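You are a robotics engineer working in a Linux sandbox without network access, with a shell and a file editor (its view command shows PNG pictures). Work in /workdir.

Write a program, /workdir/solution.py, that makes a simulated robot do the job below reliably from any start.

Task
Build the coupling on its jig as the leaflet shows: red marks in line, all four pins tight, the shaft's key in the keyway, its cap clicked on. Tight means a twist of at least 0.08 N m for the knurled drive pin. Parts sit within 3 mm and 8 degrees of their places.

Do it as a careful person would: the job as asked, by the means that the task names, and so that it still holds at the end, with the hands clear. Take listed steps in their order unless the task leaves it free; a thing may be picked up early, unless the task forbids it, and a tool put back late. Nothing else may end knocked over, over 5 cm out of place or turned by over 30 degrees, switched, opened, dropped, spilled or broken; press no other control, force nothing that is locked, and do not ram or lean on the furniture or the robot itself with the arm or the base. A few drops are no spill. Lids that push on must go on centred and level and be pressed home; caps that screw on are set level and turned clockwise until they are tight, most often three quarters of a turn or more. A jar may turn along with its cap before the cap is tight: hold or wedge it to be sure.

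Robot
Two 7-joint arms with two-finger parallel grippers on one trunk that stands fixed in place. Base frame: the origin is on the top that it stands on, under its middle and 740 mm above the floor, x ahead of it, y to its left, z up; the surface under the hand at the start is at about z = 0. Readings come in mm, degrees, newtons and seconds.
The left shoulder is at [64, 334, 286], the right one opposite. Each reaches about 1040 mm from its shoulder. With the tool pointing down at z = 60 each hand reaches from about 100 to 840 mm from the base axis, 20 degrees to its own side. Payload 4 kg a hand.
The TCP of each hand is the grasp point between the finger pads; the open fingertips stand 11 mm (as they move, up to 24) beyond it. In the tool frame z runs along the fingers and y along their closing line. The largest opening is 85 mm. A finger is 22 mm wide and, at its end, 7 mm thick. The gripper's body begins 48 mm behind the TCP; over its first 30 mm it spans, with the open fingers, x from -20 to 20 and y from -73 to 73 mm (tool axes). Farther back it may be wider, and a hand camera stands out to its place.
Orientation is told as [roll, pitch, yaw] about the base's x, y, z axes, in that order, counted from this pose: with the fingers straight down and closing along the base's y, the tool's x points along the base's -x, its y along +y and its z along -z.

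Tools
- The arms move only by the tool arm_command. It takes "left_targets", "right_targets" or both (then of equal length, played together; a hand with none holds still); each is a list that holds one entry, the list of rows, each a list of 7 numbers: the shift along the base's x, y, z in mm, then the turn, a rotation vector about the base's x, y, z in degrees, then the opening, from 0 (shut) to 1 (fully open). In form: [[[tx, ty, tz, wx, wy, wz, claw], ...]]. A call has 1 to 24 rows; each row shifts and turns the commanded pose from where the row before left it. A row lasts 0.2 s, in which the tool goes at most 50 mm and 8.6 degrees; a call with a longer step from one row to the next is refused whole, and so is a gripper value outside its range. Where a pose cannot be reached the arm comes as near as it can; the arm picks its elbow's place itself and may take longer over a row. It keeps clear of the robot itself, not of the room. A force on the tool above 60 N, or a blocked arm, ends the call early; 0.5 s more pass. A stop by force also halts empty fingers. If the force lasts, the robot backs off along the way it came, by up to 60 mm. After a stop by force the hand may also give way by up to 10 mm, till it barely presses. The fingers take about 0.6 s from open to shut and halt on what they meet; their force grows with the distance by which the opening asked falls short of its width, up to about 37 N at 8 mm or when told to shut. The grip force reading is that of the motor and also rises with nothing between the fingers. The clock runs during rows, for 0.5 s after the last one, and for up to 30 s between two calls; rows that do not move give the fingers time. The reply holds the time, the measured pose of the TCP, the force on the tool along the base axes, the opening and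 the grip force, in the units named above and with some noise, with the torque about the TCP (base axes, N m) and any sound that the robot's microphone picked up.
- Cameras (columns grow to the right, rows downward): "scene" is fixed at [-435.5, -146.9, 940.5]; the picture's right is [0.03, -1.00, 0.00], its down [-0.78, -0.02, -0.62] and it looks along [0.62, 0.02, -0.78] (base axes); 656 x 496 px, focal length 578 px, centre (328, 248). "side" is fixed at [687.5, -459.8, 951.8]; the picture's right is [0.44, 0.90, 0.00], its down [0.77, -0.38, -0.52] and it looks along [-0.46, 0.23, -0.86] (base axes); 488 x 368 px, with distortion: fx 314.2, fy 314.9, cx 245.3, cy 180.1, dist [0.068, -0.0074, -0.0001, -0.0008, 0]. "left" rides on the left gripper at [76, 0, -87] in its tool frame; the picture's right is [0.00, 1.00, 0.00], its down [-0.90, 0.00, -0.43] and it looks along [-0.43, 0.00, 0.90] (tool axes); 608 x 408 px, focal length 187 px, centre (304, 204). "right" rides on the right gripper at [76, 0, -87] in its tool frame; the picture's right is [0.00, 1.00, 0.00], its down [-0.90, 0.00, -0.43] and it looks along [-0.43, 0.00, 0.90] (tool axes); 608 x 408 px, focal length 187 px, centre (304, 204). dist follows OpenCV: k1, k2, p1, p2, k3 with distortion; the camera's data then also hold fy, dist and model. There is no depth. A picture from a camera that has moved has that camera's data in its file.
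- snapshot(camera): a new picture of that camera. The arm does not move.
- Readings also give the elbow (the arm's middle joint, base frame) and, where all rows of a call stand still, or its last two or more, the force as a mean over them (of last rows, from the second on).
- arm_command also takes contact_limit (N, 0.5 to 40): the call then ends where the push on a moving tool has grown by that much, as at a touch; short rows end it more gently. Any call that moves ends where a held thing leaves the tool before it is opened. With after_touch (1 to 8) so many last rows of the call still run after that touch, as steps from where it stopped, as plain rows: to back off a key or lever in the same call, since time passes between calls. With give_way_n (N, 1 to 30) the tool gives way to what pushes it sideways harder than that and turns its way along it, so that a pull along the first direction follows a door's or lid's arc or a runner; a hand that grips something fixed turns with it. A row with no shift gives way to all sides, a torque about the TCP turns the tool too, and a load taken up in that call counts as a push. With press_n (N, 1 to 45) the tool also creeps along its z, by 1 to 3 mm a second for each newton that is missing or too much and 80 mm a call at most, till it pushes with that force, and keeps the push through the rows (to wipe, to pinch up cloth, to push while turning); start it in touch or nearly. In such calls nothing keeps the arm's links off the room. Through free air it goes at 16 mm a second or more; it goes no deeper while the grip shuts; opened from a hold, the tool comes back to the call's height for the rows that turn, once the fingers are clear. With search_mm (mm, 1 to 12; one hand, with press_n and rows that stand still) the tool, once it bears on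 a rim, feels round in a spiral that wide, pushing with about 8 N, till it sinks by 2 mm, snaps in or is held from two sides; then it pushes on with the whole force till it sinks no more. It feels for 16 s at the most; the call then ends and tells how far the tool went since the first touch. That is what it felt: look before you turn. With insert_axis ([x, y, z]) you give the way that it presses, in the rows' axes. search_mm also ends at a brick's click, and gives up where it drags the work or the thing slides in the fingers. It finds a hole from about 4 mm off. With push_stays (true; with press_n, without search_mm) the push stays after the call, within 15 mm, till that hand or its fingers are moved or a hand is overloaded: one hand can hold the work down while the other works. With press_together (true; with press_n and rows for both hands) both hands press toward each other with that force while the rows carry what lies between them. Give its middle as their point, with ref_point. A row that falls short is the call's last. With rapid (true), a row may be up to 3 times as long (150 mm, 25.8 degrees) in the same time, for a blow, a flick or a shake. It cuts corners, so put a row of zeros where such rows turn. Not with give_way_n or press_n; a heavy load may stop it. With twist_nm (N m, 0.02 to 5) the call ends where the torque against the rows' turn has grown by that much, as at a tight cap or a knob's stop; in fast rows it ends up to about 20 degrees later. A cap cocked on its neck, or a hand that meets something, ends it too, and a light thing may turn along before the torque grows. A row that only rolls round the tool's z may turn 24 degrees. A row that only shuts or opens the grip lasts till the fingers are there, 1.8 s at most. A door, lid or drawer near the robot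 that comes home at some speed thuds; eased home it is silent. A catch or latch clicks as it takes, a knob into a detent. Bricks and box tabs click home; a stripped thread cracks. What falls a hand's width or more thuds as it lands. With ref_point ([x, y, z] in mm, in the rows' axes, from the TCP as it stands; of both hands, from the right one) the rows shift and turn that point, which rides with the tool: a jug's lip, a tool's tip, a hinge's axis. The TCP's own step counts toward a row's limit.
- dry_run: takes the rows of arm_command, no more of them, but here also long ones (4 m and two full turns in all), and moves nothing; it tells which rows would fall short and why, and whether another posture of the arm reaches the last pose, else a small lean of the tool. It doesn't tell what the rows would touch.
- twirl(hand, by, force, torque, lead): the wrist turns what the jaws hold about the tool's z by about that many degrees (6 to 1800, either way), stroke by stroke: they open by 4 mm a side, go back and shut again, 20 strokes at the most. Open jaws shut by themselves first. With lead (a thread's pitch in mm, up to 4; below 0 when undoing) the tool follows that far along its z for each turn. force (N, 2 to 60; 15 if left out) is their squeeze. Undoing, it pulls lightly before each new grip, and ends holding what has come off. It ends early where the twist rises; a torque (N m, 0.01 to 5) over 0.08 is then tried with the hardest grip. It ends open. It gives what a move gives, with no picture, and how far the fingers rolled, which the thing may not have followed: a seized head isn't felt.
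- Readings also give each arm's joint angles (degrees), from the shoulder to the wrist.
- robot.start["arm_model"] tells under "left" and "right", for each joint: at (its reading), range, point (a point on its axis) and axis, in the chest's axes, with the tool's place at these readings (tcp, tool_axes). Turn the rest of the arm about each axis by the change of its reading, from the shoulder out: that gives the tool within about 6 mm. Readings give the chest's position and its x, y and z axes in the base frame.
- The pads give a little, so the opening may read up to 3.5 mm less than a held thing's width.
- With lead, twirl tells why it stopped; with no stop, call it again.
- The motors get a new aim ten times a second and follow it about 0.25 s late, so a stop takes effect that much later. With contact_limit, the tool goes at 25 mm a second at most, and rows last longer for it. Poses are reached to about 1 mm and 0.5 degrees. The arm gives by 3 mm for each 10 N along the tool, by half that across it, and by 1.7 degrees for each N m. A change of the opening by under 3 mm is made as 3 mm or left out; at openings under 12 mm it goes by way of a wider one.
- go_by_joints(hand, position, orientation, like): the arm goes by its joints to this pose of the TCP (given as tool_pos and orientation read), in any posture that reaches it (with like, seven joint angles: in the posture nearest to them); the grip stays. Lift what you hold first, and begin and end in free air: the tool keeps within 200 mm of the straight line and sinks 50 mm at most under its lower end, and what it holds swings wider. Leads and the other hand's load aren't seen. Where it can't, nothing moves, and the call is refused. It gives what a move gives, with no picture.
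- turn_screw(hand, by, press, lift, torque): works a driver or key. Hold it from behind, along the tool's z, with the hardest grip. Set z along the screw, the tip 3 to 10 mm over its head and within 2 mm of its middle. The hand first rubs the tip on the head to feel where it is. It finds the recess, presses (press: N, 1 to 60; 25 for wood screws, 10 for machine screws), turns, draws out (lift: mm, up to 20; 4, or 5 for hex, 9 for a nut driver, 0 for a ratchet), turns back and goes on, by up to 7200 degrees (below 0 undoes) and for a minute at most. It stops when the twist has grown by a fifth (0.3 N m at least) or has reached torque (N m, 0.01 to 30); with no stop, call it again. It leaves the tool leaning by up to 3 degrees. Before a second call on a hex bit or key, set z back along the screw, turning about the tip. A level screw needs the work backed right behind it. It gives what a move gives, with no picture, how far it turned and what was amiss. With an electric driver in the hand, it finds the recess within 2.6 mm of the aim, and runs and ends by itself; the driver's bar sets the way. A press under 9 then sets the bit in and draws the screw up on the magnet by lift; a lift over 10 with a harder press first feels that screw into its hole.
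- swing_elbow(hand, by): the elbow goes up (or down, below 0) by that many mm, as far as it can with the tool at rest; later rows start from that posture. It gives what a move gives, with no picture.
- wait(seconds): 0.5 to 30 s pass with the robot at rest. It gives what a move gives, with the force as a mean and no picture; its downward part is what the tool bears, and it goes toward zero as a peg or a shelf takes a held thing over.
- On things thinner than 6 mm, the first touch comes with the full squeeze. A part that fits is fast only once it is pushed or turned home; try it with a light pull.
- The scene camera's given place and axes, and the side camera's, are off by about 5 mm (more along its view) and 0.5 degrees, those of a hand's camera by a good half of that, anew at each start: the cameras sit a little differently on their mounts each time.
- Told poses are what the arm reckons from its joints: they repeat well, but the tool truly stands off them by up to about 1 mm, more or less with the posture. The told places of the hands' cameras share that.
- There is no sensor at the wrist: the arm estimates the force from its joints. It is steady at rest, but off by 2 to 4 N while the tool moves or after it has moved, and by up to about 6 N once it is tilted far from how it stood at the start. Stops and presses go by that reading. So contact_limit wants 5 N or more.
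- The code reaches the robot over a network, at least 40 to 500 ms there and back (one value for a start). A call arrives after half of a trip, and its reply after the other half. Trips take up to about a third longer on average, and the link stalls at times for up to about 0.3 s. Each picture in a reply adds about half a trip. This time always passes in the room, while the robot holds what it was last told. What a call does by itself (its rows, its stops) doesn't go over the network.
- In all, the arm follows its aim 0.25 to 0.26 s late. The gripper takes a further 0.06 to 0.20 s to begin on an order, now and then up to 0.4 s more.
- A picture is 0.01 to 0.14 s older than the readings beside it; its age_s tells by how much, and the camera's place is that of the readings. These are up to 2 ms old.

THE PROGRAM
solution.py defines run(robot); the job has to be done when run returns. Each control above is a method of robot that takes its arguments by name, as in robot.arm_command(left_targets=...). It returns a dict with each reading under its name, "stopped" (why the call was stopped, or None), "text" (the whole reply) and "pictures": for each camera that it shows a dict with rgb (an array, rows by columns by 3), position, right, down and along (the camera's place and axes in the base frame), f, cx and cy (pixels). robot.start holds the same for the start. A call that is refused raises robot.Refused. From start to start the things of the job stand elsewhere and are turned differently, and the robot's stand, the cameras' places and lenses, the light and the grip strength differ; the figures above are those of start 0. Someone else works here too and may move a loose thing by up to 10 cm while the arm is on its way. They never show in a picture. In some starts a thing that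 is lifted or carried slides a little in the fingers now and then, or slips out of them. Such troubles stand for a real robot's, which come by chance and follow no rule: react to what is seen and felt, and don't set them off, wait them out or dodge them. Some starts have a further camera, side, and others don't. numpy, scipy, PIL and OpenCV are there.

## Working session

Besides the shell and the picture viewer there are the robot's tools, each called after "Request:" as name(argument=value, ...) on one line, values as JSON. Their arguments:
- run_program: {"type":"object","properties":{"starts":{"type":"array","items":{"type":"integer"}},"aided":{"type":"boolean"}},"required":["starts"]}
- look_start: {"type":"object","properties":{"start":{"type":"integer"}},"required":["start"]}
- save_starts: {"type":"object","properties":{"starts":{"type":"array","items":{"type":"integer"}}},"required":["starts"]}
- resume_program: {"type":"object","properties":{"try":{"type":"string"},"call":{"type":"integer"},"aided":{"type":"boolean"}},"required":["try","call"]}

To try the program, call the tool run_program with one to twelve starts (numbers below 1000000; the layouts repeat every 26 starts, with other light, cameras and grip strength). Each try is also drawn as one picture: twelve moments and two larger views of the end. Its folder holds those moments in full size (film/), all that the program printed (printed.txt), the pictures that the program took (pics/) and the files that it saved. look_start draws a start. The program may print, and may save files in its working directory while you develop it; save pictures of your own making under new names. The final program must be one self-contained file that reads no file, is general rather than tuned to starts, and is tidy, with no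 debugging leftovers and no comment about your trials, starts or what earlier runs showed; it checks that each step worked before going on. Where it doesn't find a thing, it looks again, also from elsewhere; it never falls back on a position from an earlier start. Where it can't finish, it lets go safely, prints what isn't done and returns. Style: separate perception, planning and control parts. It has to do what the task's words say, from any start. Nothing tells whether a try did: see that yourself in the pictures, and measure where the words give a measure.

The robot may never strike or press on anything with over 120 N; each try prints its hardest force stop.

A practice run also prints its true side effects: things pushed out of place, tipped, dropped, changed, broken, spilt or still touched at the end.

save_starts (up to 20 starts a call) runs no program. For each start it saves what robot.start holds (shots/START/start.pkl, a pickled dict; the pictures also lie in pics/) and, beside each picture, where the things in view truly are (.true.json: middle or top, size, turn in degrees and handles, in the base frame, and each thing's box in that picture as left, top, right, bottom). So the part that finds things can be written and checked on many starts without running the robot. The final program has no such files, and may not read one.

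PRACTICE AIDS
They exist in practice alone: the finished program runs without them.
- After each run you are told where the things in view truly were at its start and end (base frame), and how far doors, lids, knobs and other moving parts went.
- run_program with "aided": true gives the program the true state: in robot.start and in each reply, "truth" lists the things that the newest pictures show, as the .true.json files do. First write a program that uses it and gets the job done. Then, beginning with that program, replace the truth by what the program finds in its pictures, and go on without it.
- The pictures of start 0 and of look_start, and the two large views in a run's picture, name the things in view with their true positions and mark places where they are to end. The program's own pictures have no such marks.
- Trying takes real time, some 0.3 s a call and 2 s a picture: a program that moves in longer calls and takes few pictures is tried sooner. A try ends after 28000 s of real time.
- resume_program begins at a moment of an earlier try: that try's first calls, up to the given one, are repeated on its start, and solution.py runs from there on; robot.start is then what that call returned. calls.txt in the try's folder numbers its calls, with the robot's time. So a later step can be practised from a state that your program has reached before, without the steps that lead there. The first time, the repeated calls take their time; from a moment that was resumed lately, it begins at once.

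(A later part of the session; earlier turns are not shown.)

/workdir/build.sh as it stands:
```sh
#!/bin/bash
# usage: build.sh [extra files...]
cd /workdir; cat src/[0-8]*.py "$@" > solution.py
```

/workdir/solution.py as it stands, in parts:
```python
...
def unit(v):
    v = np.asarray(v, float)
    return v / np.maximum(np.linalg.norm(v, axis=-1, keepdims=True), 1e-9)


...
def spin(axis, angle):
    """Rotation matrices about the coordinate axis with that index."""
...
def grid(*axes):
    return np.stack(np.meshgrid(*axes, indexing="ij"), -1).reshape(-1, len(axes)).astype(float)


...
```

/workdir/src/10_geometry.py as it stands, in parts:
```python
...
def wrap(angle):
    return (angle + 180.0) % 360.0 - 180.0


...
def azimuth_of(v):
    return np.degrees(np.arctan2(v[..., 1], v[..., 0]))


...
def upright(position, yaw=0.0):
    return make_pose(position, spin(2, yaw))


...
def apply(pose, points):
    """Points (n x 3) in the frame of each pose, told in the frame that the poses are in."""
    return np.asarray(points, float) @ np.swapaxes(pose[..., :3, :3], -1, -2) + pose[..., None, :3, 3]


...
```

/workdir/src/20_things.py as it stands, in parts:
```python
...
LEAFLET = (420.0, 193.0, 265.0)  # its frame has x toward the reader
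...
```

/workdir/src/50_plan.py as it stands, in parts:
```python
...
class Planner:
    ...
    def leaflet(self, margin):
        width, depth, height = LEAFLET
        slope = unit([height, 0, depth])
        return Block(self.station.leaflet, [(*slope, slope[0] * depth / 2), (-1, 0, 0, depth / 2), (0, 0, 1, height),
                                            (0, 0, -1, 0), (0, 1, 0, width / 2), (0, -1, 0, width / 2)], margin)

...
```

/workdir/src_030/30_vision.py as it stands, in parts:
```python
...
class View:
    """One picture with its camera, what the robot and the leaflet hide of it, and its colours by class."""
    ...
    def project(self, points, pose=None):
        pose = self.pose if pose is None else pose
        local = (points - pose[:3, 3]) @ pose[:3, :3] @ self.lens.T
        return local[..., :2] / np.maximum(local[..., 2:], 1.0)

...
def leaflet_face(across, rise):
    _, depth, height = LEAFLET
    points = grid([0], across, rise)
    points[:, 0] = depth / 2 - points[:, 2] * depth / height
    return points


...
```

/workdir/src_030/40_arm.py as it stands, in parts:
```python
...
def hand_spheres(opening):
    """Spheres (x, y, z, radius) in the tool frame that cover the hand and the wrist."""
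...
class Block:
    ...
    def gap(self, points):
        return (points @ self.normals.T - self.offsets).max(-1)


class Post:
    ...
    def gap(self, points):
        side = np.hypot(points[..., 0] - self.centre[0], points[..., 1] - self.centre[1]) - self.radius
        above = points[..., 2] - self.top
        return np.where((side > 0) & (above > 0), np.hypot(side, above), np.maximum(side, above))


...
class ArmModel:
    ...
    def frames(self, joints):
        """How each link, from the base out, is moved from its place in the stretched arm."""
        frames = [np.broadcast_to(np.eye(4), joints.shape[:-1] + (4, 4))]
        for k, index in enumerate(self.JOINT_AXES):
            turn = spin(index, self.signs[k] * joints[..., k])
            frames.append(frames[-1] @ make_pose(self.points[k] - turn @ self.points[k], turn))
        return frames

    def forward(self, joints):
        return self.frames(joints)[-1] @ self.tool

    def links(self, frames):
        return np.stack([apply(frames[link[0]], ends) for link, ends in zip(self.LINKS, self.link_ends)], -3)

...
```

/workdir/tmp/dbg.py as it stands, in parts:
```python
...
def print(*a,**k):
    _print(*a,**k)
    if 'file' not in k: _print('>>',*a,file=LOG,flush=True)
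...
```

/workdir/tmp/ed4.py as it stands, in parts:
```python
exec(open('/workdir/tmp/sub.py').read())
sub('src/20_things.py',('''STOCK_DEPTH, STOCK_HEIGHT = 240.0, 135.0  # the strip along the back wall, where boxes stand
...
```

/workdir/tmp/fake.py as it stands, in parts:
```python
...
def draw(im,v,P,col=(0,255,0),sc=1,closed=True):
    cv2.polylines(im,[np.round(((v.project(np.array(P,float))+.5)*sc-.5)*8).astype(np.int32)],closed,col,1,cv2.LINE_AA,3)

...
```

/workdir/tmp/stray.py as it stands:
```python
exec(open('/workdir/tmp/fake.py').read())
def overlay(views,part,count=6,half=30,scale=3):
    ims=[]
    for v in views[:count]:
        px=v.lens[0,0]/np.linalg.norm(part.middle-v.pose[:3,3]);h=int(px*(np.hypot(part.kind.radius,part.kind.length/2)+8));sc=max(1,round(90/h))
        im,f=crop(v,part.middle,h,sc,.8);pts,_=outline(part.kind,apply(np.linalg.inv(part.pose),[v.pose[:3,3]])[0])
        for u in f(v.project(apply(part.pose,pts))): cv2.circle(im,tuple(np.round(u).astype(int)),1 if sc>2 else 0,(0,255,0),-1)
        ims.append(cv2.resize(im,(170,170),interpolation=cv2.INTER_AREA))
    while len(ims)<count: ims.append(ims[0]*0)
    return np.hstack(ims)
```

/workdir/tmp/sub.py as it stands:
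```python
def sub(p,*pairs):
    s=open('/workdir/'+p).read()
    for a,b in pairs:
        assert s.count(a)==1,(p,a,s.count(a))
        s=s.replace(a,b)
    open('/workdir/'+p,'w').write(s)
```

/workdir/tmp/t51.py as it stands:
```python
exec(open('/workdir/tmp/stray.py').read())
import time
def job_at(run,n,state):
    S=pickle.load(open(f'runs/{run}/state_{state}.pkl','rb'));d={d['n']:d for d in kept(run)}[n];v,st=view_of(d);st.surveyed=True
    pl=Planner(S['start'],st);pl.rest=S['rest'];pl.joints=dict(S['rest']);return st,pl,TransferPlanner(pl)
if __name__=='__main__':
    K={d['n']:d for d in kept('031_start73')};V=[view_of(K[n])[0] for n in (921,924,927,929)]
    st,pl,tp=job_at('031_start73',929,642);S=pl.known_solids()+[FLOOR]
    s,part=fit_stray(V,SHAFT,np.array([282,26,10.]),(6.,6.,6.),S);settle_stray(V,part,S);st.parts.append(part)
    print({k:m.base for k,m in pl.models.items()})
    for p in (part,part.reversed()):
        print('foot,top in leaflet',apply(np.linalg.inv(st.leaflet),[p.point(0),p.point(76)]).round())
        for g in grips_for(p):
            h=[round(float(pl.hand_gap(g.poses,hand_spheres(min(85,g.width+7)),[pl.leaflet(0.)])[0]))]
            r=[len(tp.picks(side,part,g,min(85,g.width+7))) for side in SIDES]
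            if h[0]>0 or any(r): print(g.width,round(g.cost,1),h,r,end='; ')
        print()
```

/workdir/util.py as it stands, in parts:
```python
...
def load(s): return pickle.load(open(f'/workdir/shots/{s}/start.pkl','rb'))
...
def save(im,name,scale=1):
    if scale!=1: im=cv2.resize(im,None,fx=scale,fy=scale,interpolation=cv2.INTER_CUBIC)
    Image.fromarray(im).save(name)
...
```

Request:
run_program(starts=[53,55,57,60,62,65], aided=false)

```text
start 53: the program ran to its end; ended at 1477 s after 494 calls; force stops 5, the hardest at 79 N; side effects: none; picture: runs/032_start53/film.png
truly, at the start (base frame, mm): buffer bush middle [184.0, 194.0, 12.0], turned 176.0 degrees; buffer bush middle [260.0, -73.0, 12.0], turned 73.0 degrees; buffer bush middle [384.0, -171.0, 12.0], turned -83.0 degrees; buffer bush middle [91.0, -69.0, 12.0], turned 24.0 degrees; centring spigot middle [152.0, -27.0, 17.0], turned -120.0 degrees; bronze spacer middle [250.0, 285.0, 5.0], turned 44.0 degrees; coupling flange middle [209.0, 498.0, 15.0], turned 27.0 degrees; keyed shaft middle [333.0, 226.0, 38.0], turned -144.0 degrees; shaft cap middle [99.0, 166.0, 9.0], turned -160.0 degrees; knurled drive pin middle [370.0, 66.0, 9.0], turned 66.0 degrees; knurled drive pin middle [293.0, 90.0, 9.0], turned 13.0 degrees; knurled drive pin middle [-44.0, -114.0, 9.0], turned -178.0 degrees; knurled drive pin middle [219.0, -252.0, 9.0], turned 115.0 degrees; leaflet middle [538.0, 103.0, 133.0], turned -83.0 degrees; buffer box middle [600.0, 540.0, 26.0], turned -82.0 degrees
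truly, at the end (base frame, mm): buffer bush middle [169.0, 49.0, 58.0], turned -134.0 degrees; buffer bush middle [231.0, 49.0, 58.0], turned 55.0 degrees; buffer bush middle [231.0, 111.0, 58.0], turned -90.0 degrees; buffer bush middle [169.0, 111.0, 58.0], turned 81.0 degrees; centring spigot middle [316.0, -32.0, 17.0], turned 57.0 degrees; bronze spacer middle [250.0, 285.0, 5.0], turned 44.0 degrees; coupling flange middle [209.0, 498.0, 15.0], turned 27.0 degrees; keyed shaft middle [333.0, 226.0, 38.0], turned -144.0 degrees; shaft cap middle [99.0, 166.0, 9.0], turned -160.0 degrees; knurled drive pin middle [289.0, 68.0, 8.0], turned -59.0 degrees; knurled drive pin middle [293.0, 93.0, 9.0], turned 106.0 degrees; knurled drive pin middle [-44.0, -114.0, 9.0], turned -178.0 degrees; knurled drive pin middle [166.0, -236.0, 9.0], turned 175.0 degrees
put in the spigot: the left arm was stopped on its way: stopped (left hand): the held thing left the tool; the commanded pose is now the measured one
The spigot was found again.
put in the spigot: the right arm was stopped on its way: stopped (right hand): the held thing left the tool; the commanded pose is now the measured one
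The spigot was found again.
put in the spigot: the left arm was stopped on its way: stopped (left hand): the force on the tool passed its limit at 73 N (the readings are from after the stop); the commanded pose is now the measured one
put in the spigot: the left arm was stopped on its way: stopped (left hand): the force on the tool passed its limit at 69 N (the readings are from after the stop); the commanded pose is now the measured one
put in the spigot: the left arm was stopped on its way: stopped (left hand): the force on the tool passed its limit at 68 N (the readings are from after the stop); the commanded pose is now the measured one
put in the spigot: the hand did not get hold of the spigot
The spigot was not found.
put in the spigot: no spigot is in sight
The spigot was found again.
put in the spigot: the spigot slipped in the fingers
The spigot was found again.
put in the spigot: the right arm was stopped on its way: stopped (right hand): the force on the tool passed its limit at 79 N (the readings are from after the stop); the commanded pose is now the measured one
put in the spigot: the right arm was stopped on its way: stopped (right hand): the force on the tool passed its limit at 69 N (the readings are from after the stop); the commanded pose is now the measured one
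Not done: put in the spigot; put on the spacer; put on the flange, red marks in line; put in pin 1; put in pin 2; put in pin 3; put in pin 4; tighten pin 1; tighten pin 2; tighten pin 3; tighten pin 4; put in the shaft, key in the keyway; click on the cap

start 55: the program ran to its end; ended at 2187 s after 685 calls; force stops 0; side effects: none; picture: runs/032_start55/film.png
truly, at the start (base frame, mm): buffer bush middle [521.0, -251.0, 12.0], turned 167.0 degrees; buffer bush middle [510.0, -378.0, 12.0], turned 171.0 degrees; buffer bush middle [463.0, -222.0, 12.0], turned -23.0 degrees; buffer bush middle [511.0, -310.0, 12.0], turned -146.0 degrees; centring spigot middle [169.0, -358.0, 17.0], turned 60.0 degrees; bronze spacer middle [377.0, -141.0, 5.0], turned 14.0 degrees; coupling flange middle [228.0, 84.0, 15.0], turned 132.0 degrees; keyed shaft middle [249.0, -142.0, 38.0], turned -77.0 degrees; shaft cap middle [68.0, -207.0, 9.0], turned -169.0 degrees; knurled drive pin middle [170.0, -250.0, 9.0], turned -139.0 degrees; knurled drive pin middle [553.0, -578.0, 9.0], turned 3.0 degrees; knurled drive pin middle [416.0, -356.0, 9.0], turned 7.0 degrees; knurled drive pin middle [388.0, -515.0, 9.0], turned -40.0 degrees; leaflet middle [578.0, -58.0, 133.0], turned -52.0 degrees
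truly, at the end (base frame, mm): buffer bush middle [289.0, -261.0, 58.0], turned 90.0 degrees; buffer bush middle [377.0, -261.0, 58.0], turned -120.0 degrees; buffer bush middle [333.0, -305.0, 58.0], turned -60.0 degrees; buffer bush middle [333.0, -217.0, 58.0], turned 180.0 degrees; centring spigot middle [333.0, -262.0, 63.0], turned 112.0 degrees; coupling flange middle [333.0, -261.0, 87.0], turned -45.0 degrees; keyed shaft middle [332.0, -263.0, 118.0], turned -47.0 degrees; shaft cap middle [333.0, -262.0, 150.0], turned -109.0 degrees; knurled drive pin middle [333.0, -217.0, 80.0], turned 91.0 degrees; knurled drive pin middle [333.0, -305.0, 80.0], turned -91.0 degrees; knurled drive pin middle [289.0, -262.0, 80.0], turned 175.0 degrees; knurled drive pin middle [377.0, -261.0, 80.0], turned -42.0 degrees; buffer box middle [290.0, 346.0, 26.0], turned -37.0 degrees
put on the flange, red marks in line: the flange did not go in
put in pin 3: the left arm was stopped on its way: stopped (left hand): the held thing left the tool; the commanded pose is now the measured one
The pin was found again.
The coupling is built.

start 57: the program ran to its end; ended at 2118 s after 639 calls; force stops 0; side effects: none; picture: runs/032_start57/film.png
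truly, at the start (base frame, mm): buffer bush middle [569.0, -534.0, 12.0], turned -2.0 degrees; buffer bush middle [261.0, -157.0, 12.0], turned -165.0 degrees; buffer bush middle [317.0, -403.0, 12.0], turned 162.0 degrees; buffer bush middle [622.0, -432.0, 12.0], turned -171.0 degrees; centring spigot middle [82.0, -188.0, 17.0], turned 5.0 degrees; bronze spacer middle [381.0, -150.0, 5.0], turned 132.0 degrees; coupling flange middle [213.0, -9.0, 15.0], turned -121.0 degrees; keyed shaft middle [441.0, -189.0, 38.0], turned 119.0 degrees; shaft cap middle [163.0, -323.0, 9.0], turned 167.0 degrees; knurled drive pin middle [570.0, -376.0, 9.0], turned -124.0 degrees; knurled drive pin middle [482.0, -283.0, 9.0], turned 157.0 degrees; knurled drive pin middle [406.0, -464.0, 9.0], turned 107.0 degrees; knurled drive pin middle [541.0, -447.0, 9.0], turned -53.0 degrees; leaflet middle [560.0, -126.0, 133.0], turned -46.0 degrees
truly, at the end (base frame, mm): buffer bush middle [376.0, -262.0, 58.0], turned 30.0 degrees; buffer bush middle [288.0, -261.0, 58.0], turned 180.0 degrees; buffer bush middle [333.0, -218.0, 58.0], turned 120.0 degrees; bronze spacer middle [332.0, -262.0, 67.0], turned 146.0 degrees; coupling flange middle [332.0, -262.0, 87.0], turned -46.0 degrees; keyed shaft middle [331.0, -263.0, 118.0], turned -47.0 degrees; shaft cap middle [333.0, -262.0, 150.0], turned -167.0 degrees; knurled drive pin middle [288.0, -262.0, 80.0], turned -151.0 degrees; knurled drive pin middle [332.0, -306.0, 80.0], turned -94.0 degrees; knurled drive pin middle [333.0, -218.0, 80.0], turned 58.0 degrees; knurled drive pin middle [376.0, -262.0, 80.0], turned -28.0 degrees; buffer box middle [290.0, 346.0, 26.0], turned -37.0 degrees
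put in pin 3: the hand did not get hold of the pin
put in pin 4: the pin is not where it was
The pin was found again.
The coupling is built.

start 60: the program ran to its end; ended at 2279 s after 621 calls; force stops 0; side effects: none; picture: runs/032_start60/film.png
truly, at the start (base frame, mm): buffer bush middle [428.0, -431.0, 12.0], turned -143.0 degrees; buffer bush middle [126.0, -117.0, 12.0], turned -103.0 degrees; buffer bush middle [351.0, -392.0, 12.0], turned 82.0 degrees; buffer bush middle [262.0, -552.0, 12.0], turned -50.0 degrees; centring spigot middle [168.0, -331.0, 17.0], turned 15.0 degrees; bronze spacer middle [402.0, -156.0, 5.0], turned 62.0 degrees; coupling flange middle [223.0, 204.0, 15.0], turned 84.0 degrees; keyed shaft middle [176.0, -245.0, 38.0], turned 53.0 degrees; shaft cap middle [109.0, -174.0, 9.0], turned -61.0 degrees; knurled drive pin middle [258.0, -44.0, 9.0], turned 172.0 degrees; knurled drive pin middle [277.0, -379.0, 9.0], turned -36.0 degrees; knurled drive pin middle [325.0, -455.0, 9.0], turned 118.0 degrees; knurled drive pin middle [378.0, -229.0, 9.0], turned 156.0 degrees; leaflet middle [573.0, -304.0, 133.0], turned -86.0 degrees; coupling carton middle [640.0, -740.0, 65.0], turned -93.0 degrees
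truly, at the end (base frame, mm): buffer bush middle [281.0, -251.0, 58.0], turned -105.0 degrees; buffer bush middle [219.0, -251.0, 58.0], turned -15.0 degrees; buffer bush middle [281.0, -189.0, 58.0], turned 75.0 degrees; buffer bush middle [219.0, -189.0, 58.0], turned 15.0 degrees; centring spigot middle [250.0, -220.0, 63.0], turned -17.0 degrees; bronze spacer middle [250.0, -220.0, 67.0], turned 17.0 degrees; coupling flange middle [250.0, -220.0, 87.0], turned -90.0 degrees; keyed shaft middle [248.0, -221.0, 118.0], turned -89.0 degrees; shaft cap middle [250.0, -221.0, 150.0], turned -59.0 degrees; knurled drive pin middle [281.0, -189.0, 80.0], turned 44.0 degrees; knurled drive pin middle [219.0, -189.0, 80.0], turned 99.0 degrees; knurled drive pin middle [281.0, -251.0, 80.0], turned -30.0 degrees; knurled drive pin middle [219.0, -252.0, 80.0], turned -75.0 degrees; spot drill middle [340.0, 805.0, 48.0], turned 90.0 degrees
The coupling is built.

start 62: the program ran to its end; ended at 2239 s after 674 calls; force stops 0; side effects: none; picture: runs/032_start62/film.png
truly, at the start (base frame, mm): buffer bush middle [378.0, -126.0, 12.0], turned 108.0 degrees; buffer bush middle [498.0, -213.0, 12.0], turned -58.0 degrees; buffer bush middle [395.0, -484.0, 12.0], turned -40.0 degrees; buffer bush middle [203.0, -338.0, 12.0], turned -152.0 degrees; centring spigot middle [325.0, -48.0, 17.0], turned -34.0 degrees; bronze spacer middle [-27.0, -195.0, 5.0], turned 55.0 degrees; coupling flange middle [38.0, 179.0, 15.0], turned -134.0 degrees; keyed shaft middle [207.0, -36.0, 38.0], turned -113.0 degrees; shaft cap middle [-87.0, -99.0, 9.0], turned 18.0 degrees; knurled drive pin middle [524.0, -329.0, 9.0], turned 99.0 degrees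; knurled drive pin middle [319.0, -374.0, 9.0], turned -55.0 degrees; knurled drive pin middle [397.0, -285.0, 9.0], turned -47.0 degrees; knurled drive pin middle [424.0, -262.0, 9.0], turned -48.0 degrees; leaflet middle [534.0, -1.0, 133.0], turned -31.0 degrees
truly, at the end (base frame, mm): buffer bush middle [262.0, -235.0, 58.0], turned 60.0 degrees; buffer bush middle [306.0, -190.0, 58.0], turned 0.0 degrees; buffer bush middle [218.0, -191.0, 58.0], turned 120.0 degrees; centring spigot middle [262.0, -191.0, 63.0], turned -47.0 degrees; bronze spacer middle [262.0, -191.0, 67.0], turned 117.0 degrees; coupling flange middle [262.0, -191.0, 87.0], turned -44.0 degrees; keyed shaft middle [261.0, -192.0, 118.0], turned -42.0 degrees; shaft cap middle [262.0, -191.0, 150.0], turned 112.0 degrees; knurled drive pin middle [262.0, -235.0, 80.0], turned -71.0 degrees; knurled drive pin middle [218.0, -192.0, 80.0], turned 176.0 degrees; knurled drive pin middle [261.0, -147.0, 80.0], turned -162.0 degrees; knurled drive pin middle [306.0, -191.0, 80.0], turned -32.0 degrees; buffer box middle [219.0, 417.0, 26.0], turned -37.0 degrees
The coupling is built.

start 65: the program ran to its end; ended at 2503 s after 786 calls; force stops 0; side effects: none; picture: runs/032_start65/film.png
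truly, at the start (base frame, mm): buffer bush middle [201.0, -108.0, 12.0], turned 148.0 degrees; buffer bush middle [391.0, -175.0, 12.0], turned 61.0 degrees; buffer bush middle [281.0, -547.0, 12.0], turned -52.0 degrees; buffer bush middle [305.0, -416.0, 12.0], turned -45.0 degrees; centring spigot middle [200.0, -290.0, 17.0], turned 96.0 degrees; bronze spacer middle [325.0, -82.0, 5.0], turned 86.0 degrees; coupling flange middle [199.0, 118.0, 15.0], turned -5.0 degrees; keyed shaft middle [209.0, -357.0, 38.0], turned -63.0 degrees; shaft cap middle [256.0, -142.0, 9.0], turned 139.0 degrees; knurled drive pin middle [258.0, -453.0, 9.0], turned -137.0 degrees; knurled drive pin middle [487.0, -254.0, 9.0], turned -95.0 degrees; knurled drive pin middle [349.0, -570.0, 9.0], turned -20.0 degrees; knurled drive pin middle [540.0, -274.0, 9.0], turned -151.0 degrees; leaflet middle [581.0, -38.0, 133.0], turned -34.0 degrees
truly, at the end (base frame, mm): buffer bush middle [376.0, -262.0, 58.0], turned 90.0 degrees; buffer bush middle [332.0, -306.0, 58.0], turned -30.0 degrees; buffer bush middle [333.0, -218.0, 58.0], turned 30.0 degrees; buffer bush middle [288.0, -261.0, 58.0], turned -30.0 degrees; centring spigot middle [333.0, -262.0, 63.0], turned 112.0 degrees; bronze spacer middle [333.0, -262.0, 67.0], turned 120.0 degrees; coupling flange middle [333.0, -262.0, 87.0], turned -46.0 degrees; keyed shaft middle [332.0, -263.0, 118.0], turned -47.0 degrees; shaft cap middle [333.0, -262.0, 150.0], turned -150.0 degrees; knurled drive pin middle [333.0, -218.0, 80.0], turned 90.0 degrees; knurled drive pin middle [332.0, -306.0, 80.0], turned -67.0 degrees; knurled drive pin middle [289.0, -261.0, 80.0], turned -37.0 degrees; knurled drive pin middle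 [377.0, -262.0, 80.0], turned -53.0 degrees; buffer box middle [290.0, 346.0, 26.0], turned -37.0 degrees
put in bush 2: the left arm was stopped on its way: stopped (left hand): the held thing left the tool; the commanded pose is now the measured one
The bush was found again.
put in bush 2: the right arm was stopped on its way: stopped (right hand): the held thing left the tool; the commanded pose is now the measured one
The bush was found again.
put in bush 2: the left arm was stopped on its way: stopped (left hand): the held thing left the tool; the commanded pose is now the measured one
The bush was found again.
put in pin 3: the hand did not get hold of the pin
The coupling is built.
```

```bash
cd /workdir; sed -n '/STEP put in the spigot/,$p' runs/032_start53/log.txt | grep -v "look_from" | cut -c1-190 | awk '/go_by/{g++; if(!/stopped/ && !hold) next} /TRANSFER/{hold=1} /^>>/{hold=0} {print}' | sed 's/<genexpr> //; s/arm_c //' | head -90
```

```text
STEP put in the spigot after call 162
TRANSFER spigot [150.6 -27.9  17. ] left stage -38 -38 20.0 40.0 7.9 [78.3 56.1  0.  69.7  2.6 92.1  3.4] [70.7 63.5  0.  58.  16.2 93.2 22.7]
   163 476.8 set_opening l  [198.7, 50.9, 176.5] [0.2, 0.8, -0.9] 40.2 
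   164 479.5 go_by l  [156.0, -72.6, 92.1] [1.3, 2.0, -1.3] 40.2 
   165 look left confirm
     refine spigot 0.55 no truth
     refine spigot 0.59 no truth
     refine spigot 0.29 no truth
     refine spigot 0.21 no truth
   166 481.6 move l  [156.8, -52.7, 68.7] [0.9, 2.5, 0.4] 40.2 
   167 484.0 move l {'contact_limit': 7.0} [154.6, -34.9, 45.4] [0.9, 1.8, -1.0] 40.2 
   168 485.4 set_opening l  [154.7, -35.0, 45.7] [0.8, 1.8, -0.6] 19.6 
   169 492.4 move l  [153.7, -35.0, 64.4] [0.8, 2.0, -2.3] 19.6 
   170 493.9 go_by l  [189.5, -33.8, 66.0] [0.7, 0.6, -2.0] 0.0 ['stopped (left hand): the held thing left the tool; the commanded pose is now the measured ']
   171 495.1 carry_out wait r {'seconds': 0.5} [156.8, -685.4, 447.7] [-0.1, 0.7, -0.5] 30.4 
   172 496.4 set_opening l  [189.3, -33.9, 65.9] [0.6, 0.7, -2.0] 10.1 
   173 498.1 move l  [191.3, -64.3, 105.5] [0.6, 2.8, -0.6] 10.1 
>> put in the spigot: the left arm was stopped on its way: stopped (left hand): the held thing left the tool; the commanded pose is now the measured one
     seat spigot 0.22 False no truth
     spots [array([160.2, -21. ,   0. ]), array([151.2,  15. ,   0. ]), array([ 151.2, -207. ,    0. ])]
     stray spigot at [160.2 -21.   26. ] [191, 193, 195, 197] sure 0.21 [157.8 -18.8  11.5] no truth 1s
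     refine spigot 0.44 no truth
>> The spigot was found again.
TRANSFER spigot [157.6 -20.5  10. ] right stage 30 0 34.0 54.0 11.8 [  89.3   47.9   27.2   91.5  -15.6   75.6 -162.4] [  45.6   34.5    0.   114.9   -0.    30.6 -146.6]
   198 589.3 set_opening r  [156.8, -685.4, 447.7] [-0.2, 0.5, -0.5] 54.2 
   199 592.1 go_by l  [405.8, 136.0, 183.9] [1.0, -1.1, -0.3] 10.1 
   200 595.0 go_by l  [454.9, 439.5, 268.1] [-0.1, 1.2, -1.7] 10.1 
   201 597.8 go_by l  [258.9, 677.2, 357.4] [0.1, 1.9, 0.1] 10.1 
   202 600.6 go_by l  [-34.4, 685.9, 447.7] [1.0, 1.0, 0.5] 10.1 
   203 605.6 go_by r  [466.3, -322.9, 258.4] [1.0, -1.3, 0.8] 54.2 
   204 610.6 go_by r  [168.0, 17.3, 82.1] [-1.1, -2.6, -1.5] 54.2 
   205 look right confirm
     refine spigot 0.46 no truth
   206 612.5 move r  [164.2, 2.4, 57.3] [-1.5, -3.3, -0.6] 54.2 
   207 613.8 move r  [164.1, 2.3, 56.4] [-1.1, -2.9, 0.5] 54.2 
   208 616.1 move r {'contact_limit': 7.0} [159.8, -11.4, 31.1] [-2.9, -0.9, -0.1] 54.2 
   209 617.6 set_opening r  [159.9, -11.3, 31.3] [-2.5, -1.0, 0.3] 33.9 
   210 620.0 move r  [160.0, -11.8, 50.8] [-1.7, -2.1, -2.7] 33.9 
   211 621.9 go_by r  [264.8, -34.2, 53.6] [-1.6, -0.9, -1.9] 33.9 
   212 623.9 go_by r  [337.5, -44.0, 52.8] [-0.5, -0.4, -0.8] 33.9 
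   213 625.4 move r {'contact_limit': 7.0} [338.1, -44.1, 44.2] [-0.2, 0.0, 0.2] 33.9 
   214 628.0 move r {'contact_limit': 6.0} [337.9, -44.5, 32.8] [-0.5, 0.0, 1.7] 33.9 
   215 629.2 set_opening r  [337.9, -44.6, 31.5] [-0.9, 0.2, 0.9] 42.7 
   216 630.9 move r  [337.0, -44.5, 82.3] [-0.2, 1.0, -1.5] 43.0 
TRANSFER spigot [338.2 -41.7  10. ] right stage 45 -45 20.0 40.0 3.3 [ 23.1  59.8   0.   72.  -23.3  88.  155.3] [61.8 61.   0.  73.  19.3 87.6 19.6]
   217 634.4 set_opening r  [337.0, -44.7, 82.0] [-0.3, 1.0, -1.7] 39.9 
   218 650.4 go_by r  [399.2, -49.9, 75.9] [0.9, 0.1, -0.4] 39.9 ['the right forearm leant on something, up to 20 N']
   219 look right confirm
     refine spigot 0.54 no truth
   220 652.2 move r  [394.7, -45.8, 70.1] [1.3, 0.3, -0.5] 39.9 ['the right forearm leant on something, up to 69 N', 'hardest press of base, trunk or arm so far: 68 N', 'stops so far: 
   221 654.7 move r  [373.0, -48.9, 47.0] [1.2, -0.5, 0.3] 39.9 ['the right forearm leant on something, up to 35 N', 'hardest press of base, trunk or arm so far: 68 N', 'stops so far: 
   222 657.1 move r {'contact_limit': 7.0} [353.9, -45.3, 27.1] [1.0, 0.3, 0.1] 39.9 ['hardest press of base, trunk or arm so far: 68 N', 'stops so far: 1']
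   223 658.4 move r  [353.1, -44.1, 27.4] [0.7, 0.5, 0.4] 39.9 ['hardest press of base, trunk or arm so far: 68 N', 'stops so far: 1']
   224 659.9 set_opening r  [353.2, -44.1, 27.3] [1.0, 0.3, 0.3] 19.6 ['hardest press of base, trunk or arm so far: 68 N', 'stops so far: 1']
   225 662.5 move r  [353.3, -45.4, 46.8] [0.2, 0.3, -1.7] 19.6 ['hardest press of base, trunk or arm so far: 68 N', 'stops so far: 1']
   226 666.7 go_by r  [354.0, -70.1, 48.4] [-0.4, -2.2, -1.3] 19.6 ['hardest press of base, trunk or arm so far: 68 N', 'stops so far: 1']
   227 671.1 go_by r  [337.8, -25.0, 52.6] [-1.9, -2.5, -1.7] 19.6 ['hardest press of base, trunk or arm so far: 68 N', 'stops so far: 1']
   228 672.6 move r {'contact_limit': 7.0} [338.9, -24.7, 44.8] [-3.4, -2.9, -1.2] 19.6 ['hardest press of base, trunk or arm so far: 68 N', 'stops so far: 1']
   229 675.1 move r {'contact_limit': 6.0} [337.8, -24.0, 32.3] [-3.6, -2.1, 2.6] 19.6 ['hardest press of base, trunk or arm so far: 68 N', 'stops so far: 1']
   230 676.4 set_opening r  [338.0, -24.0, 31.7] [-2.8, -3.4, -0.6] 28.7 ['hardest press of base, trunk or arm so far: 68 N', 'stops so far: 1']
   231 678.0 move r  [337.9, 10.8, 67.2] [-2.0, -3.5, -2.1] 28.7 ['hardest press of base, trunk or arm so far: 68 N', 'stops so far: 1']
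TRANSFER spigot [338.2 -41.7  17. ] right  0 0 20.0 40.0 1.6 [ 45.8  28.5   0.  112.1   0.   39.4 -83.3] [  71.1   29.6    0.   104.9    0.    45.4 -108.9]
   232 681.1 set_opening r  [338.0, 10.7, 67.1] [-1.9, -3.6, -2.1] 40.9 ['hardest press of base, trunk or arm so far: 68 N', 'stops so far: 1']
   233 687.2 go_by r  [338.3, -41.7, 103.3] [-1.0, 0.5, -0.4] 40.9 ['hardest press of base, trunk or arm so far: 68 N', 'stops so far: 1']
   234 look right confirm
     refine spigot 0.74 no truth
   235 689.1 move r  [337.4, -41.4, 73.4] [0.3, -0.7, 1.3] 40.9 ['hardest press of base, trunk or arm so far: 68 N', 'stops so far: 1']
   236 690.4 move r  [337.5, -41.5, 73.8] [-0.9, -0.3, 1.6] 40.9 ['hardest press of base, trunk or arm so far: 68 N', 'stops so far: 1']
   237 692.9 move r {'contact_limit': 7.0} [337.4, -41.4, 43.0] [0.3, 0.3, 1.0] 40.9 ['hardest press of base, trunk or arm so far: 68 N', 'stops so far: 1']
   238 694.4 set_opening r  [337.3, -41.5, 43.3] [-0.6, -1.0, 1.1] 19.9 ['hardest press of base, trunk or arm so far: 68 N', 'stops so far: 1']
   239 702.8 move r  [337.9, -41.9, 63.1] [-0.3, 0.1, -2.0] 19.9 ['hardest press of base, trunk or arm so far: 68 N', 'stops so far: 1']
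   240 704.3 go_by r  [342.5, 19.5, 63.5] [-0.6, -0.1, 0.8] 0.0 ['hardest press of base, trunk or arm so far: 68 N', 'stops so far: 1', 'stopped (right hand): the held thing left t
   241 705.5 carry_out wait r {'seconds': 0.5} [342.6, 18.6, 63.3] [-0.8, 0.4, 1.3] 0.0 ['hardest press of base, trunk or arm so far: 68 N', 'stops so far: 1']
   242 706.8 set_opening r  [342.6, 18.6, 63.3] [-0.8, 0.2, 1.3] 10.1 ['hardest press of base, trunk or arm so far: 68 N', 'stops so far: 1']
   243 708.4 move r  [342.5, 18.1, 113.5] [-1.1, -0.7, -1.3] 10.1 ['hardest press of base, trunk or arm so far: 68 N', 'stops so far: 1']
>> put in the spigot: the right arm was stopped on its way: stopped (right hand): the held thing left the tool; the commanded pose is now the measured one
     spots [array([362.2,  -3.8,   0. ]), array([ 497.2, -132.8,    0. ]), array([ 548.2, -129.8,    0. ])]
     stray spigot at [362.2  -3.8  26. ] [253, 255, 257, 259] sure 0.39 [362.3  -3.9  12. ] no truth 3s
     refine spigot 0.47 no truth
>> The spigot was found again.
TRANSFER spigot [362.9  -3.3  10. ] left stage 45 -45 20.0 40.0 2.2 [  77.2   55.7    0.    82.6   36.    75.6 -146.4] [71.2 64.7  0.  63.3 25.8 90.2 28.9]
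   260 756.2 set_opening l  [-34.1, 686.1, 447.5] [0.2, 2.3, -0.3] 39.9 ['hardest press of base, trunk or arm so far: 68 N', 'stops so far: 1']
   261 760.6 go_by r  [490.8, -434.2, 276.9] [-1.3, 0.1, -0.5] 10.1 ['hardest press of base, trunk or arm so far: 68 N', 'stops so far: 1']
   262 764.8 go_by r  [155.8, -685.0, 447.8] [0.4, 0.1, 0.1] 10.1 ['hardest press of base, trunk or arm so far: 68 N', 'stops so far: 1']
   263 773.0 go_by l  [445.0, 487.4, 288.1] [0.2, 1.8, -0.8] 39.9 ['hardest press of base, trunk or arm so far: 68 N', 'stops so far: 1']
   264 775.9 go_by l  [464.5, 189.9, 226.4] [5.5, 10.2, 27.6] 39.2 ['hardest press of base, trunk or arm so far: 68 N', 'stops so far: 1']
   265 777.5 go_by l  [435.0, 113.5, 223.2] [0.1, 3.1, 0.4] 39.9 ['hardest press of base, trunk or arm so far: 68 N', 'stops so far: 2, the hardest at 73 N', 'stopped (left hand): 
>> put in the spigot: the left arm was stopped on its way: stopped (left hand): the force on the tool passed its limit at 73 N (the readings are from after the stop); the commanded pose is n
TRANSFER spigot [362.9  -3.3  10. ] left stage 45 -45 20.0 40.0 5.6 [  77.2   55.7    0.    82.6   36.    75.6 -146.4] [71.2 64.7  0.  63.3 25.8 90.2 28.9]
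   266 785.5 set_opening l  [435.2, 114.0, 223.1] [0.5, 1.1, -0.7] 39.9 ['hardest press of base, trunk or arm so far: 68 N', 'stops so far: 2, the hardest at 73 N']
```

View /workdir/runs/032_start53/film.png

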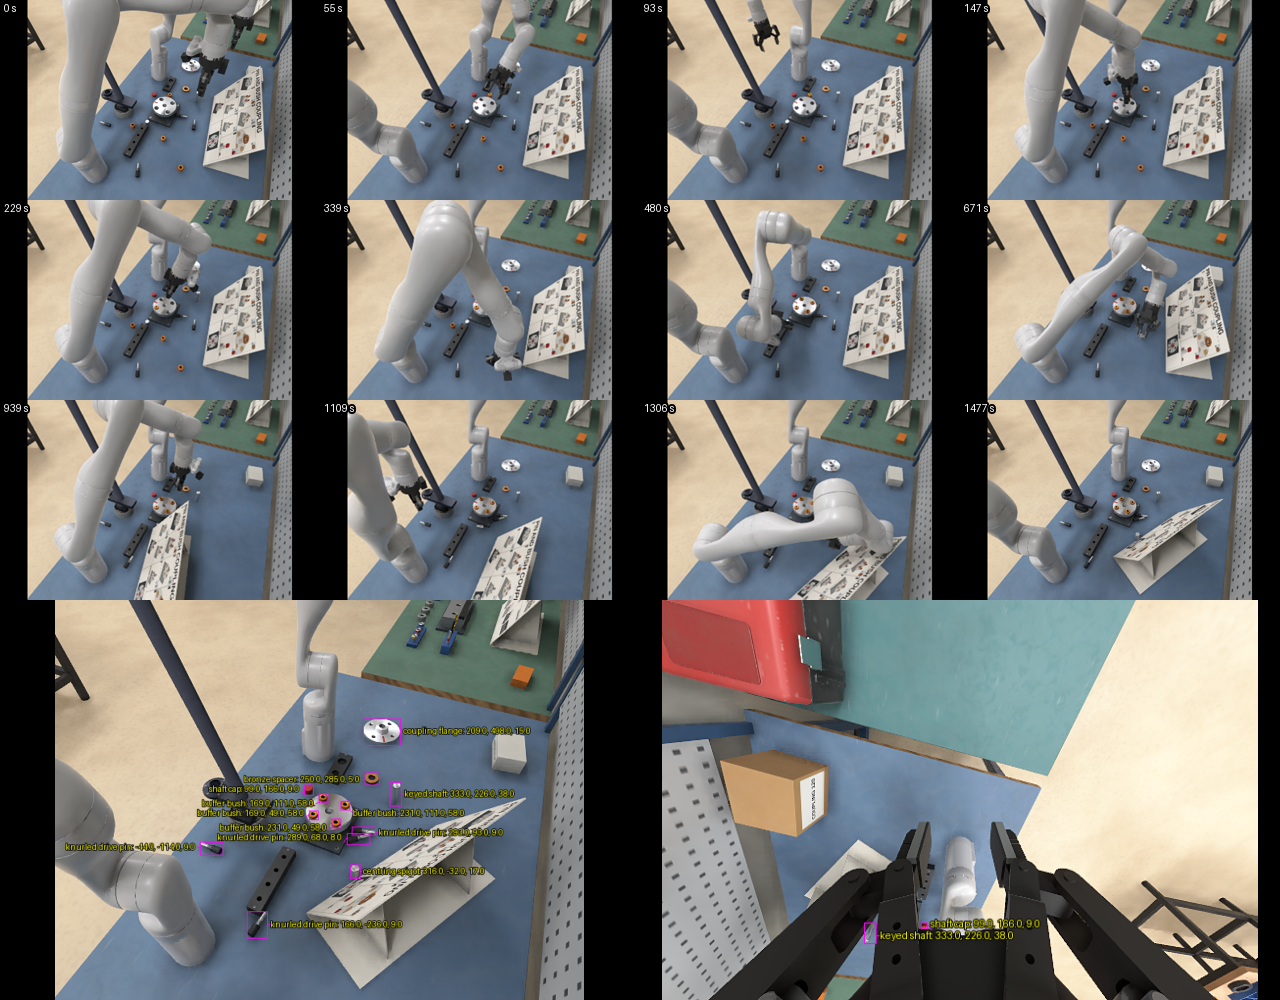

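```bash
cd /workdir && ./build.sh && cat > tmp/t55.py <<'EOF'
__name__='x';exec(open('/workdir/tmp/t51.py').read())
st,pl,tp=job_at('032_start53',205,162)
print(st.leaflet[:3,3],azimuth_of(st.leaflet[:3,0]),st.wall)
m=pl.models['right'];q=np.array([23.1,59.8,0,72,-23.3,88,155.3]);T=m.forward(q);print(T.round(2))
E=m.links(m.frames(q));L=pl.leaflet(0.)
for e,r in zip(E,m.link_radii): print(e.round().tolist(),r,(L.gap(np.linspace(*e,9))-r).min().round())
h=hand_spheres(40.);g=L.gap(apply(T,h[:,:3]))-h[:,3];print([(h[i].tolist(),g[i].round()) for i in np.argsort(g)[:5]])
print(apply(np.linalg.inv(st.leaflet),E[-1]).round())
import re
for f in sorted(glob.glob('runs/03[12]*')):
    S=pickle.load(open(sorted(glob.glob(f+'/state_1[0-9][0-9].pkl'))[0],'rb'));l=S['station'][1];print(f,l[:2,3].round(),round(wrap(azimuth_of(l[:3,0])+90)))
EOF
python3 tmp/t55.py; grep -n "^ *21[7-9]\|^ *220" runs/032_start53/calls.txt | cut -c1-400; grep -l "leant" runs/*/log.txt
```

```text
[540. 102.   0.] -172.5 528.0
[[ -0.69   0.19  -0.69 395.03]
 [  0.13   0.98   0.13 -52.5 ]
 [  0.71  -0.    -0.71  69.18]
 [  0.     0.     0.     1.  ]]
[[60.0, -330.0, 0.0], [60.0, -330.0, 200.0]] 47.0 305.0
[[52.0, -310.0, 286.0], [73.0, -359.0, 286.0]] 50.0 464.0
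[[84.0, -354.0, 293.0], [211.0, -278.0, 379.0]] 46.0 402.0
[[211.0, -278.0, 379.0], [394.0, -222.0, 489.0]] 46.0 315.0
[[385.0, -167.0, 497.0], [407.0, -217.0, 497.0]] 50.0 305.0
[[396.0, -165.0, 489.0], [514.0, -136.0, 382.0]] 42.0 151.0
[[513.0, -136.0, 382.0], [601.0, -84.0, 300.0]] 37.0 32.0
[[608.0, -76.0, 294.0], [612.0, -114.0, 282.0]] 40.0 13.0
[([0.0, 0.0, -270.0, 44.0], np.float64(17.0)), ([-45.0, 0.0, -117.0, 20.0], np.float64(17.0)), ([-45.0, 0.0, -92.0, 20.0], np.float64(21.0)), ([0.0, 0.0, -230.0, 39.0], np.float64(27.0)), ([0.0, 0.0, -190.0, 39.0], np.float64(32.0))]
[[-44. 186. 294.]
 [-43. 224. 282.]]
runs/031_start52 [530. -36.] -44
runs/031_start54 [490.  22.] -78
runs/031_start58 [500. 174.] -90
runs/031_start63 [490. 182.] -86
runs/031_start66 [468. 218.] -82
runs/031_start73 [530. -80.] -36
runs/032_start53 [540. 102.] -82
runs/032_start55 [581. -57.] -50
runs/032_start57 [ 559. -117.] -46
runs/032_start60 [ 570. -303.] -86
runs/032_start62 [536.  -4.] -30
217:217 634.4 s arm_command
218:218 650.4 s go_by_joints
219:219 650.6 s snapshot
220:220 652.2 s arm_command
runs/022_start14/log.txt
runs/025_start42/log.txt
runs/032_start53/log.txtTraceback (most recent call last):
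  File "/workdir/tmp/t55.py", line 11, in <module>
    S=pickle.load(open(sorted(glob.glob(f+'/state_1[0-9][0-9].pkl'))[0],'rb'));l=S['station'][1];print(f,l[:2,3].round(),round(wrap(azimuth_of(l[:3,0])+90)))
                       ~~~~~~~~~~~~~~~~~~~~~~~~~~~~~~~~~~~~~~~~~~~~~^^^
IndexError: list index out of range
```

```bash
cd /workdir && grep -m2 "leant" runs/022_start14/log.txt runs/025_start42/log.txt | cut -c1-220; cat > tmp/t56.py <<'EOF'
exec(open('/workdir/tmp/stray.py').read())
import json
ims=[]
for run,cam in (('032_start53','side'),('032_start53','scene')):
    f=sorted(glob.glob(f'runs/{run}/pics/000_{cam}.png'))[0];pic=json.load(open(f[:-3]+'json'));pic['rgb']=np.array(Image.open(f))
    v=View(cam,pic,np.array([[0,0,-900,1.]]));L=upright((538,103,0),-173.)
    im=cv2.resize(np.uint8(v.rgb),None,fx=3,fy=3,interpolation=cv2.INTER_CUBIC)
    for P in ([(96.5,-210,0),(96.5,210,0),(-96.5,210,265),(-96.5,-210,265)],[(96.5,-210,0),(96.5,210,0),(-96.5,210,0),(-96.5,-210,0)]): draw(im,v,apply(L,P),sc=3)
    c=np.int32(v.project(np.array([[538,103,133.]]))[0]*3);ims.append(np.pad(im,((400,400),(400,400),(0,0)))[c[1]+50:c[1]+750,c[0]+50:c[0]+750])
Image.fromarray(np.hstack(ims)).save('tmp/o.png')
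EOF
python3 tmp/t56.py
```

```text
runs/022_start14/log.txt:   273 801.4 set_opening arm_c l  [-94.7, 664.4, 447.8] [1.6, -0.9, -2.1] 37.2 ['the right forearm leant on something, up to 4 N']
runs/022_start14/log.txt:   274 805.9 <genexpr> go_by r  [319.4, -69.3, 447.9] [-0.2, 0.4, -0.2] 26.0 ['the right forearm leant on something, up to 5 N']
runs/025_start42/log.txt:   166 524.4 <genexpr> go_by r  [520.9, -280.8, 70.9] [-1.5, -2.6, 1.5] 42.0 ['the right wrist leant on something, up to 5 N']
```

View /workdir/tmp/o.png

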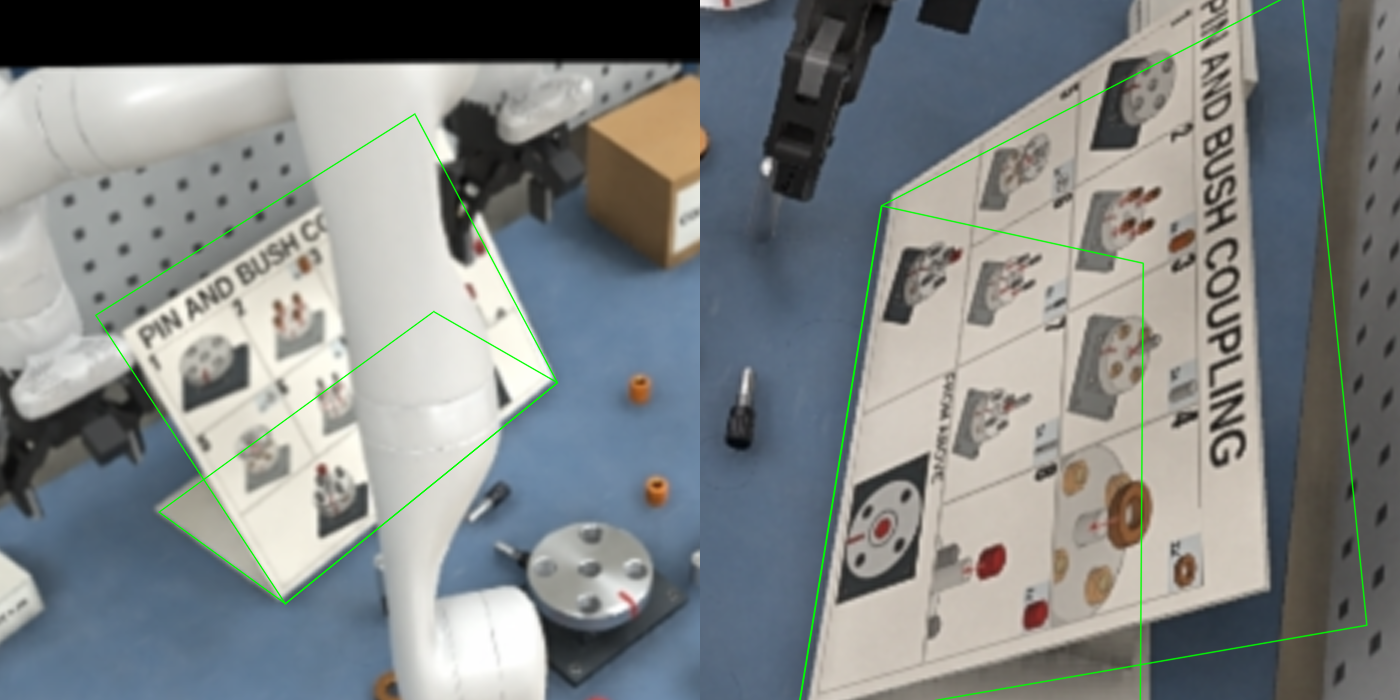

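```bash
cd /workdir && sed -i 's/\[(96.5,-210,0),(96.5,210,0),(-96.5,210,265),(-96.5,-210,265)\]/[(96.5,-210,0),(96.5,210,0),(-43,210,265),(-43,-210,265)]/' tmp/t56.py && sed -i "s/Image.fromarray(np.hstack(ims))/Image.fromarray(np.hstack(ims)).resize((1000,500))/" tmp/t56.py && python3 tmp/t56.py; grep -n "LEAFLET" src/*
```

```text
src/20_things.py:14:LEAFLET = (420.0, 193.0, 265.0)  # its frame has x toward the reader
src/30_vision.py:187:    _, depth, height = LEAFLET
src/30_vision.py:195:    half, depth = LEAFLET[0] / 2, LEAFLET[1]
src/50_plan.py:52:        width, depth, height = LEAFLET
```

View /workdir/tmp/o.png

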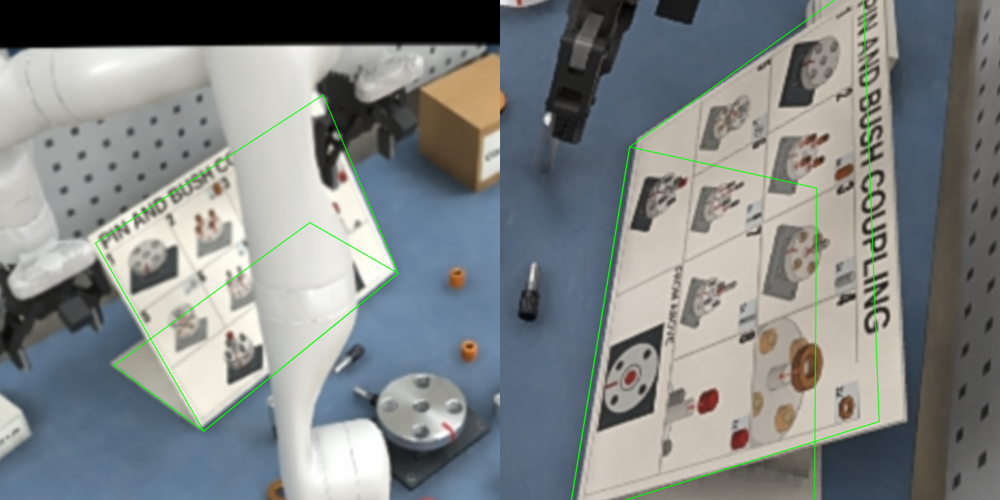

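```bash
cd /workdir && cat > tmp/ed5.py <<'EOF'
exec(open('/workdir/tmp/sub.py').read())
sub('src/20_things.py',('''LEAFLET = (420.0, 193.0, 265.0)  # its frame has x toward the reader
''','''LEAFLET = (420.0, 193.0, 265.0)  # width, depth of its foot and height; its frame has x toward the reader
LEAFLET_LEAN = 30.0
'''))
sub('src/30_vision.py',('''    _, depth, height = LEAFLET
    points = grid([0], across, rise)
    points[:, 0] = depth / 2 - points[:, 2] * depth / height
''','''    points = grid([0], across, rise)
    points[:, 0] = LEAFLET[1] / 2 - points[:, 2] * np.tan(np.radians(LEAFLET_LEAN))
'''))
sub('src/50_plan.py',("        slope = unit([height, 0, depth])\n","        slope = spin(1, -LEAFLET_LEAN)[:, 0]\n"))
EOF
cp solution.py tmp/old_solution.py; python3 tmp/ed5.py; ./build.sh; cat tmp/lib.py; cat tmp/t44.py; ls shots | wc -l; grep -l "find_leaflet" tmp/*.py
```

```text
import sys,glob,time; sys.path.insert(0,'/workdir')
from util import *
for _f in sorted(glob.glob('/workdir/src/[0-8]*.py')): exec(compile(open(_f).read(),_f,'exec'))
np.set_printoptions(precision=2,suppress=True,linewidth=170)
exec(open('/workdir/tmp/fake.py').read())
for n in map(int,sys.argv[1:]):
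    R,st,pl,ar=world(n);st.parts=true_parts(truth(n),n);st.surveyed=True;tp=TransferPlanner(pl);out=[];T0=time.time()
    pl.joints=dict(pl.rest)
    for kind in [BUSH]*4+[SPIGOT,SPACER,FLANGE]+[PIN]*4+[SHAFT,CAP]:
        seat=seat_on(st.jig,kind,st.free_places(kind)[0]);s=''
        for k in range(4):
            x=tp.choose(st.loose(kind),seat,lambda p:p.at_rest)
            if not x: s+='NONE';break
            side=x.side;m=pl.models[side];pl.joints[other_side(side)]=pl.rest[other_side(side)]
            def way(a,b,w,load):
                for c in ((9.,4.) if len(load) else (20.,10.,4.)):
                    p=PathSearch(pl,side,a,b,hand_spheres(w),load,c).find()
                    if p is not None: return '%d'%len(p)+('' if c>8 else '!')
                return 'FAIL'
            s+=side[0]+way(pl.joints[side],x.pick.joints,x.opening,np.zeros((0,4)))
            q=x.pick.joints
            for P in x.pick.poses[1:6]: q,_=m.follow(q,P)
            st.parts.remove(x.part);s+='/'+way(q,x.place.joints,x.width,part_spheres(kind,np.linalg.inv(x.pick.poses[4])@x.start));st.parts.append(x.part)
            q=x.place.joints
            for P in x.place.poses[1:]: q,_=m.follow(q,P)
            pl.joints[side]=q
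            if not x.seat.on_bench: break
            x.part.pose=x.end;s+='>'
        part=x.part if x else st.loose(kind)[0]
        out.append(kind.name[:3]+':'+s)
        part.pose,part.fitted=shifted(seat.pose,5*UP*(kind is PIN)),True
    print(n,'%ds'%(time.time()-T0),' '.join(out),flush=True)
25
tmp/old_solution.py
tmp/t2.py
```

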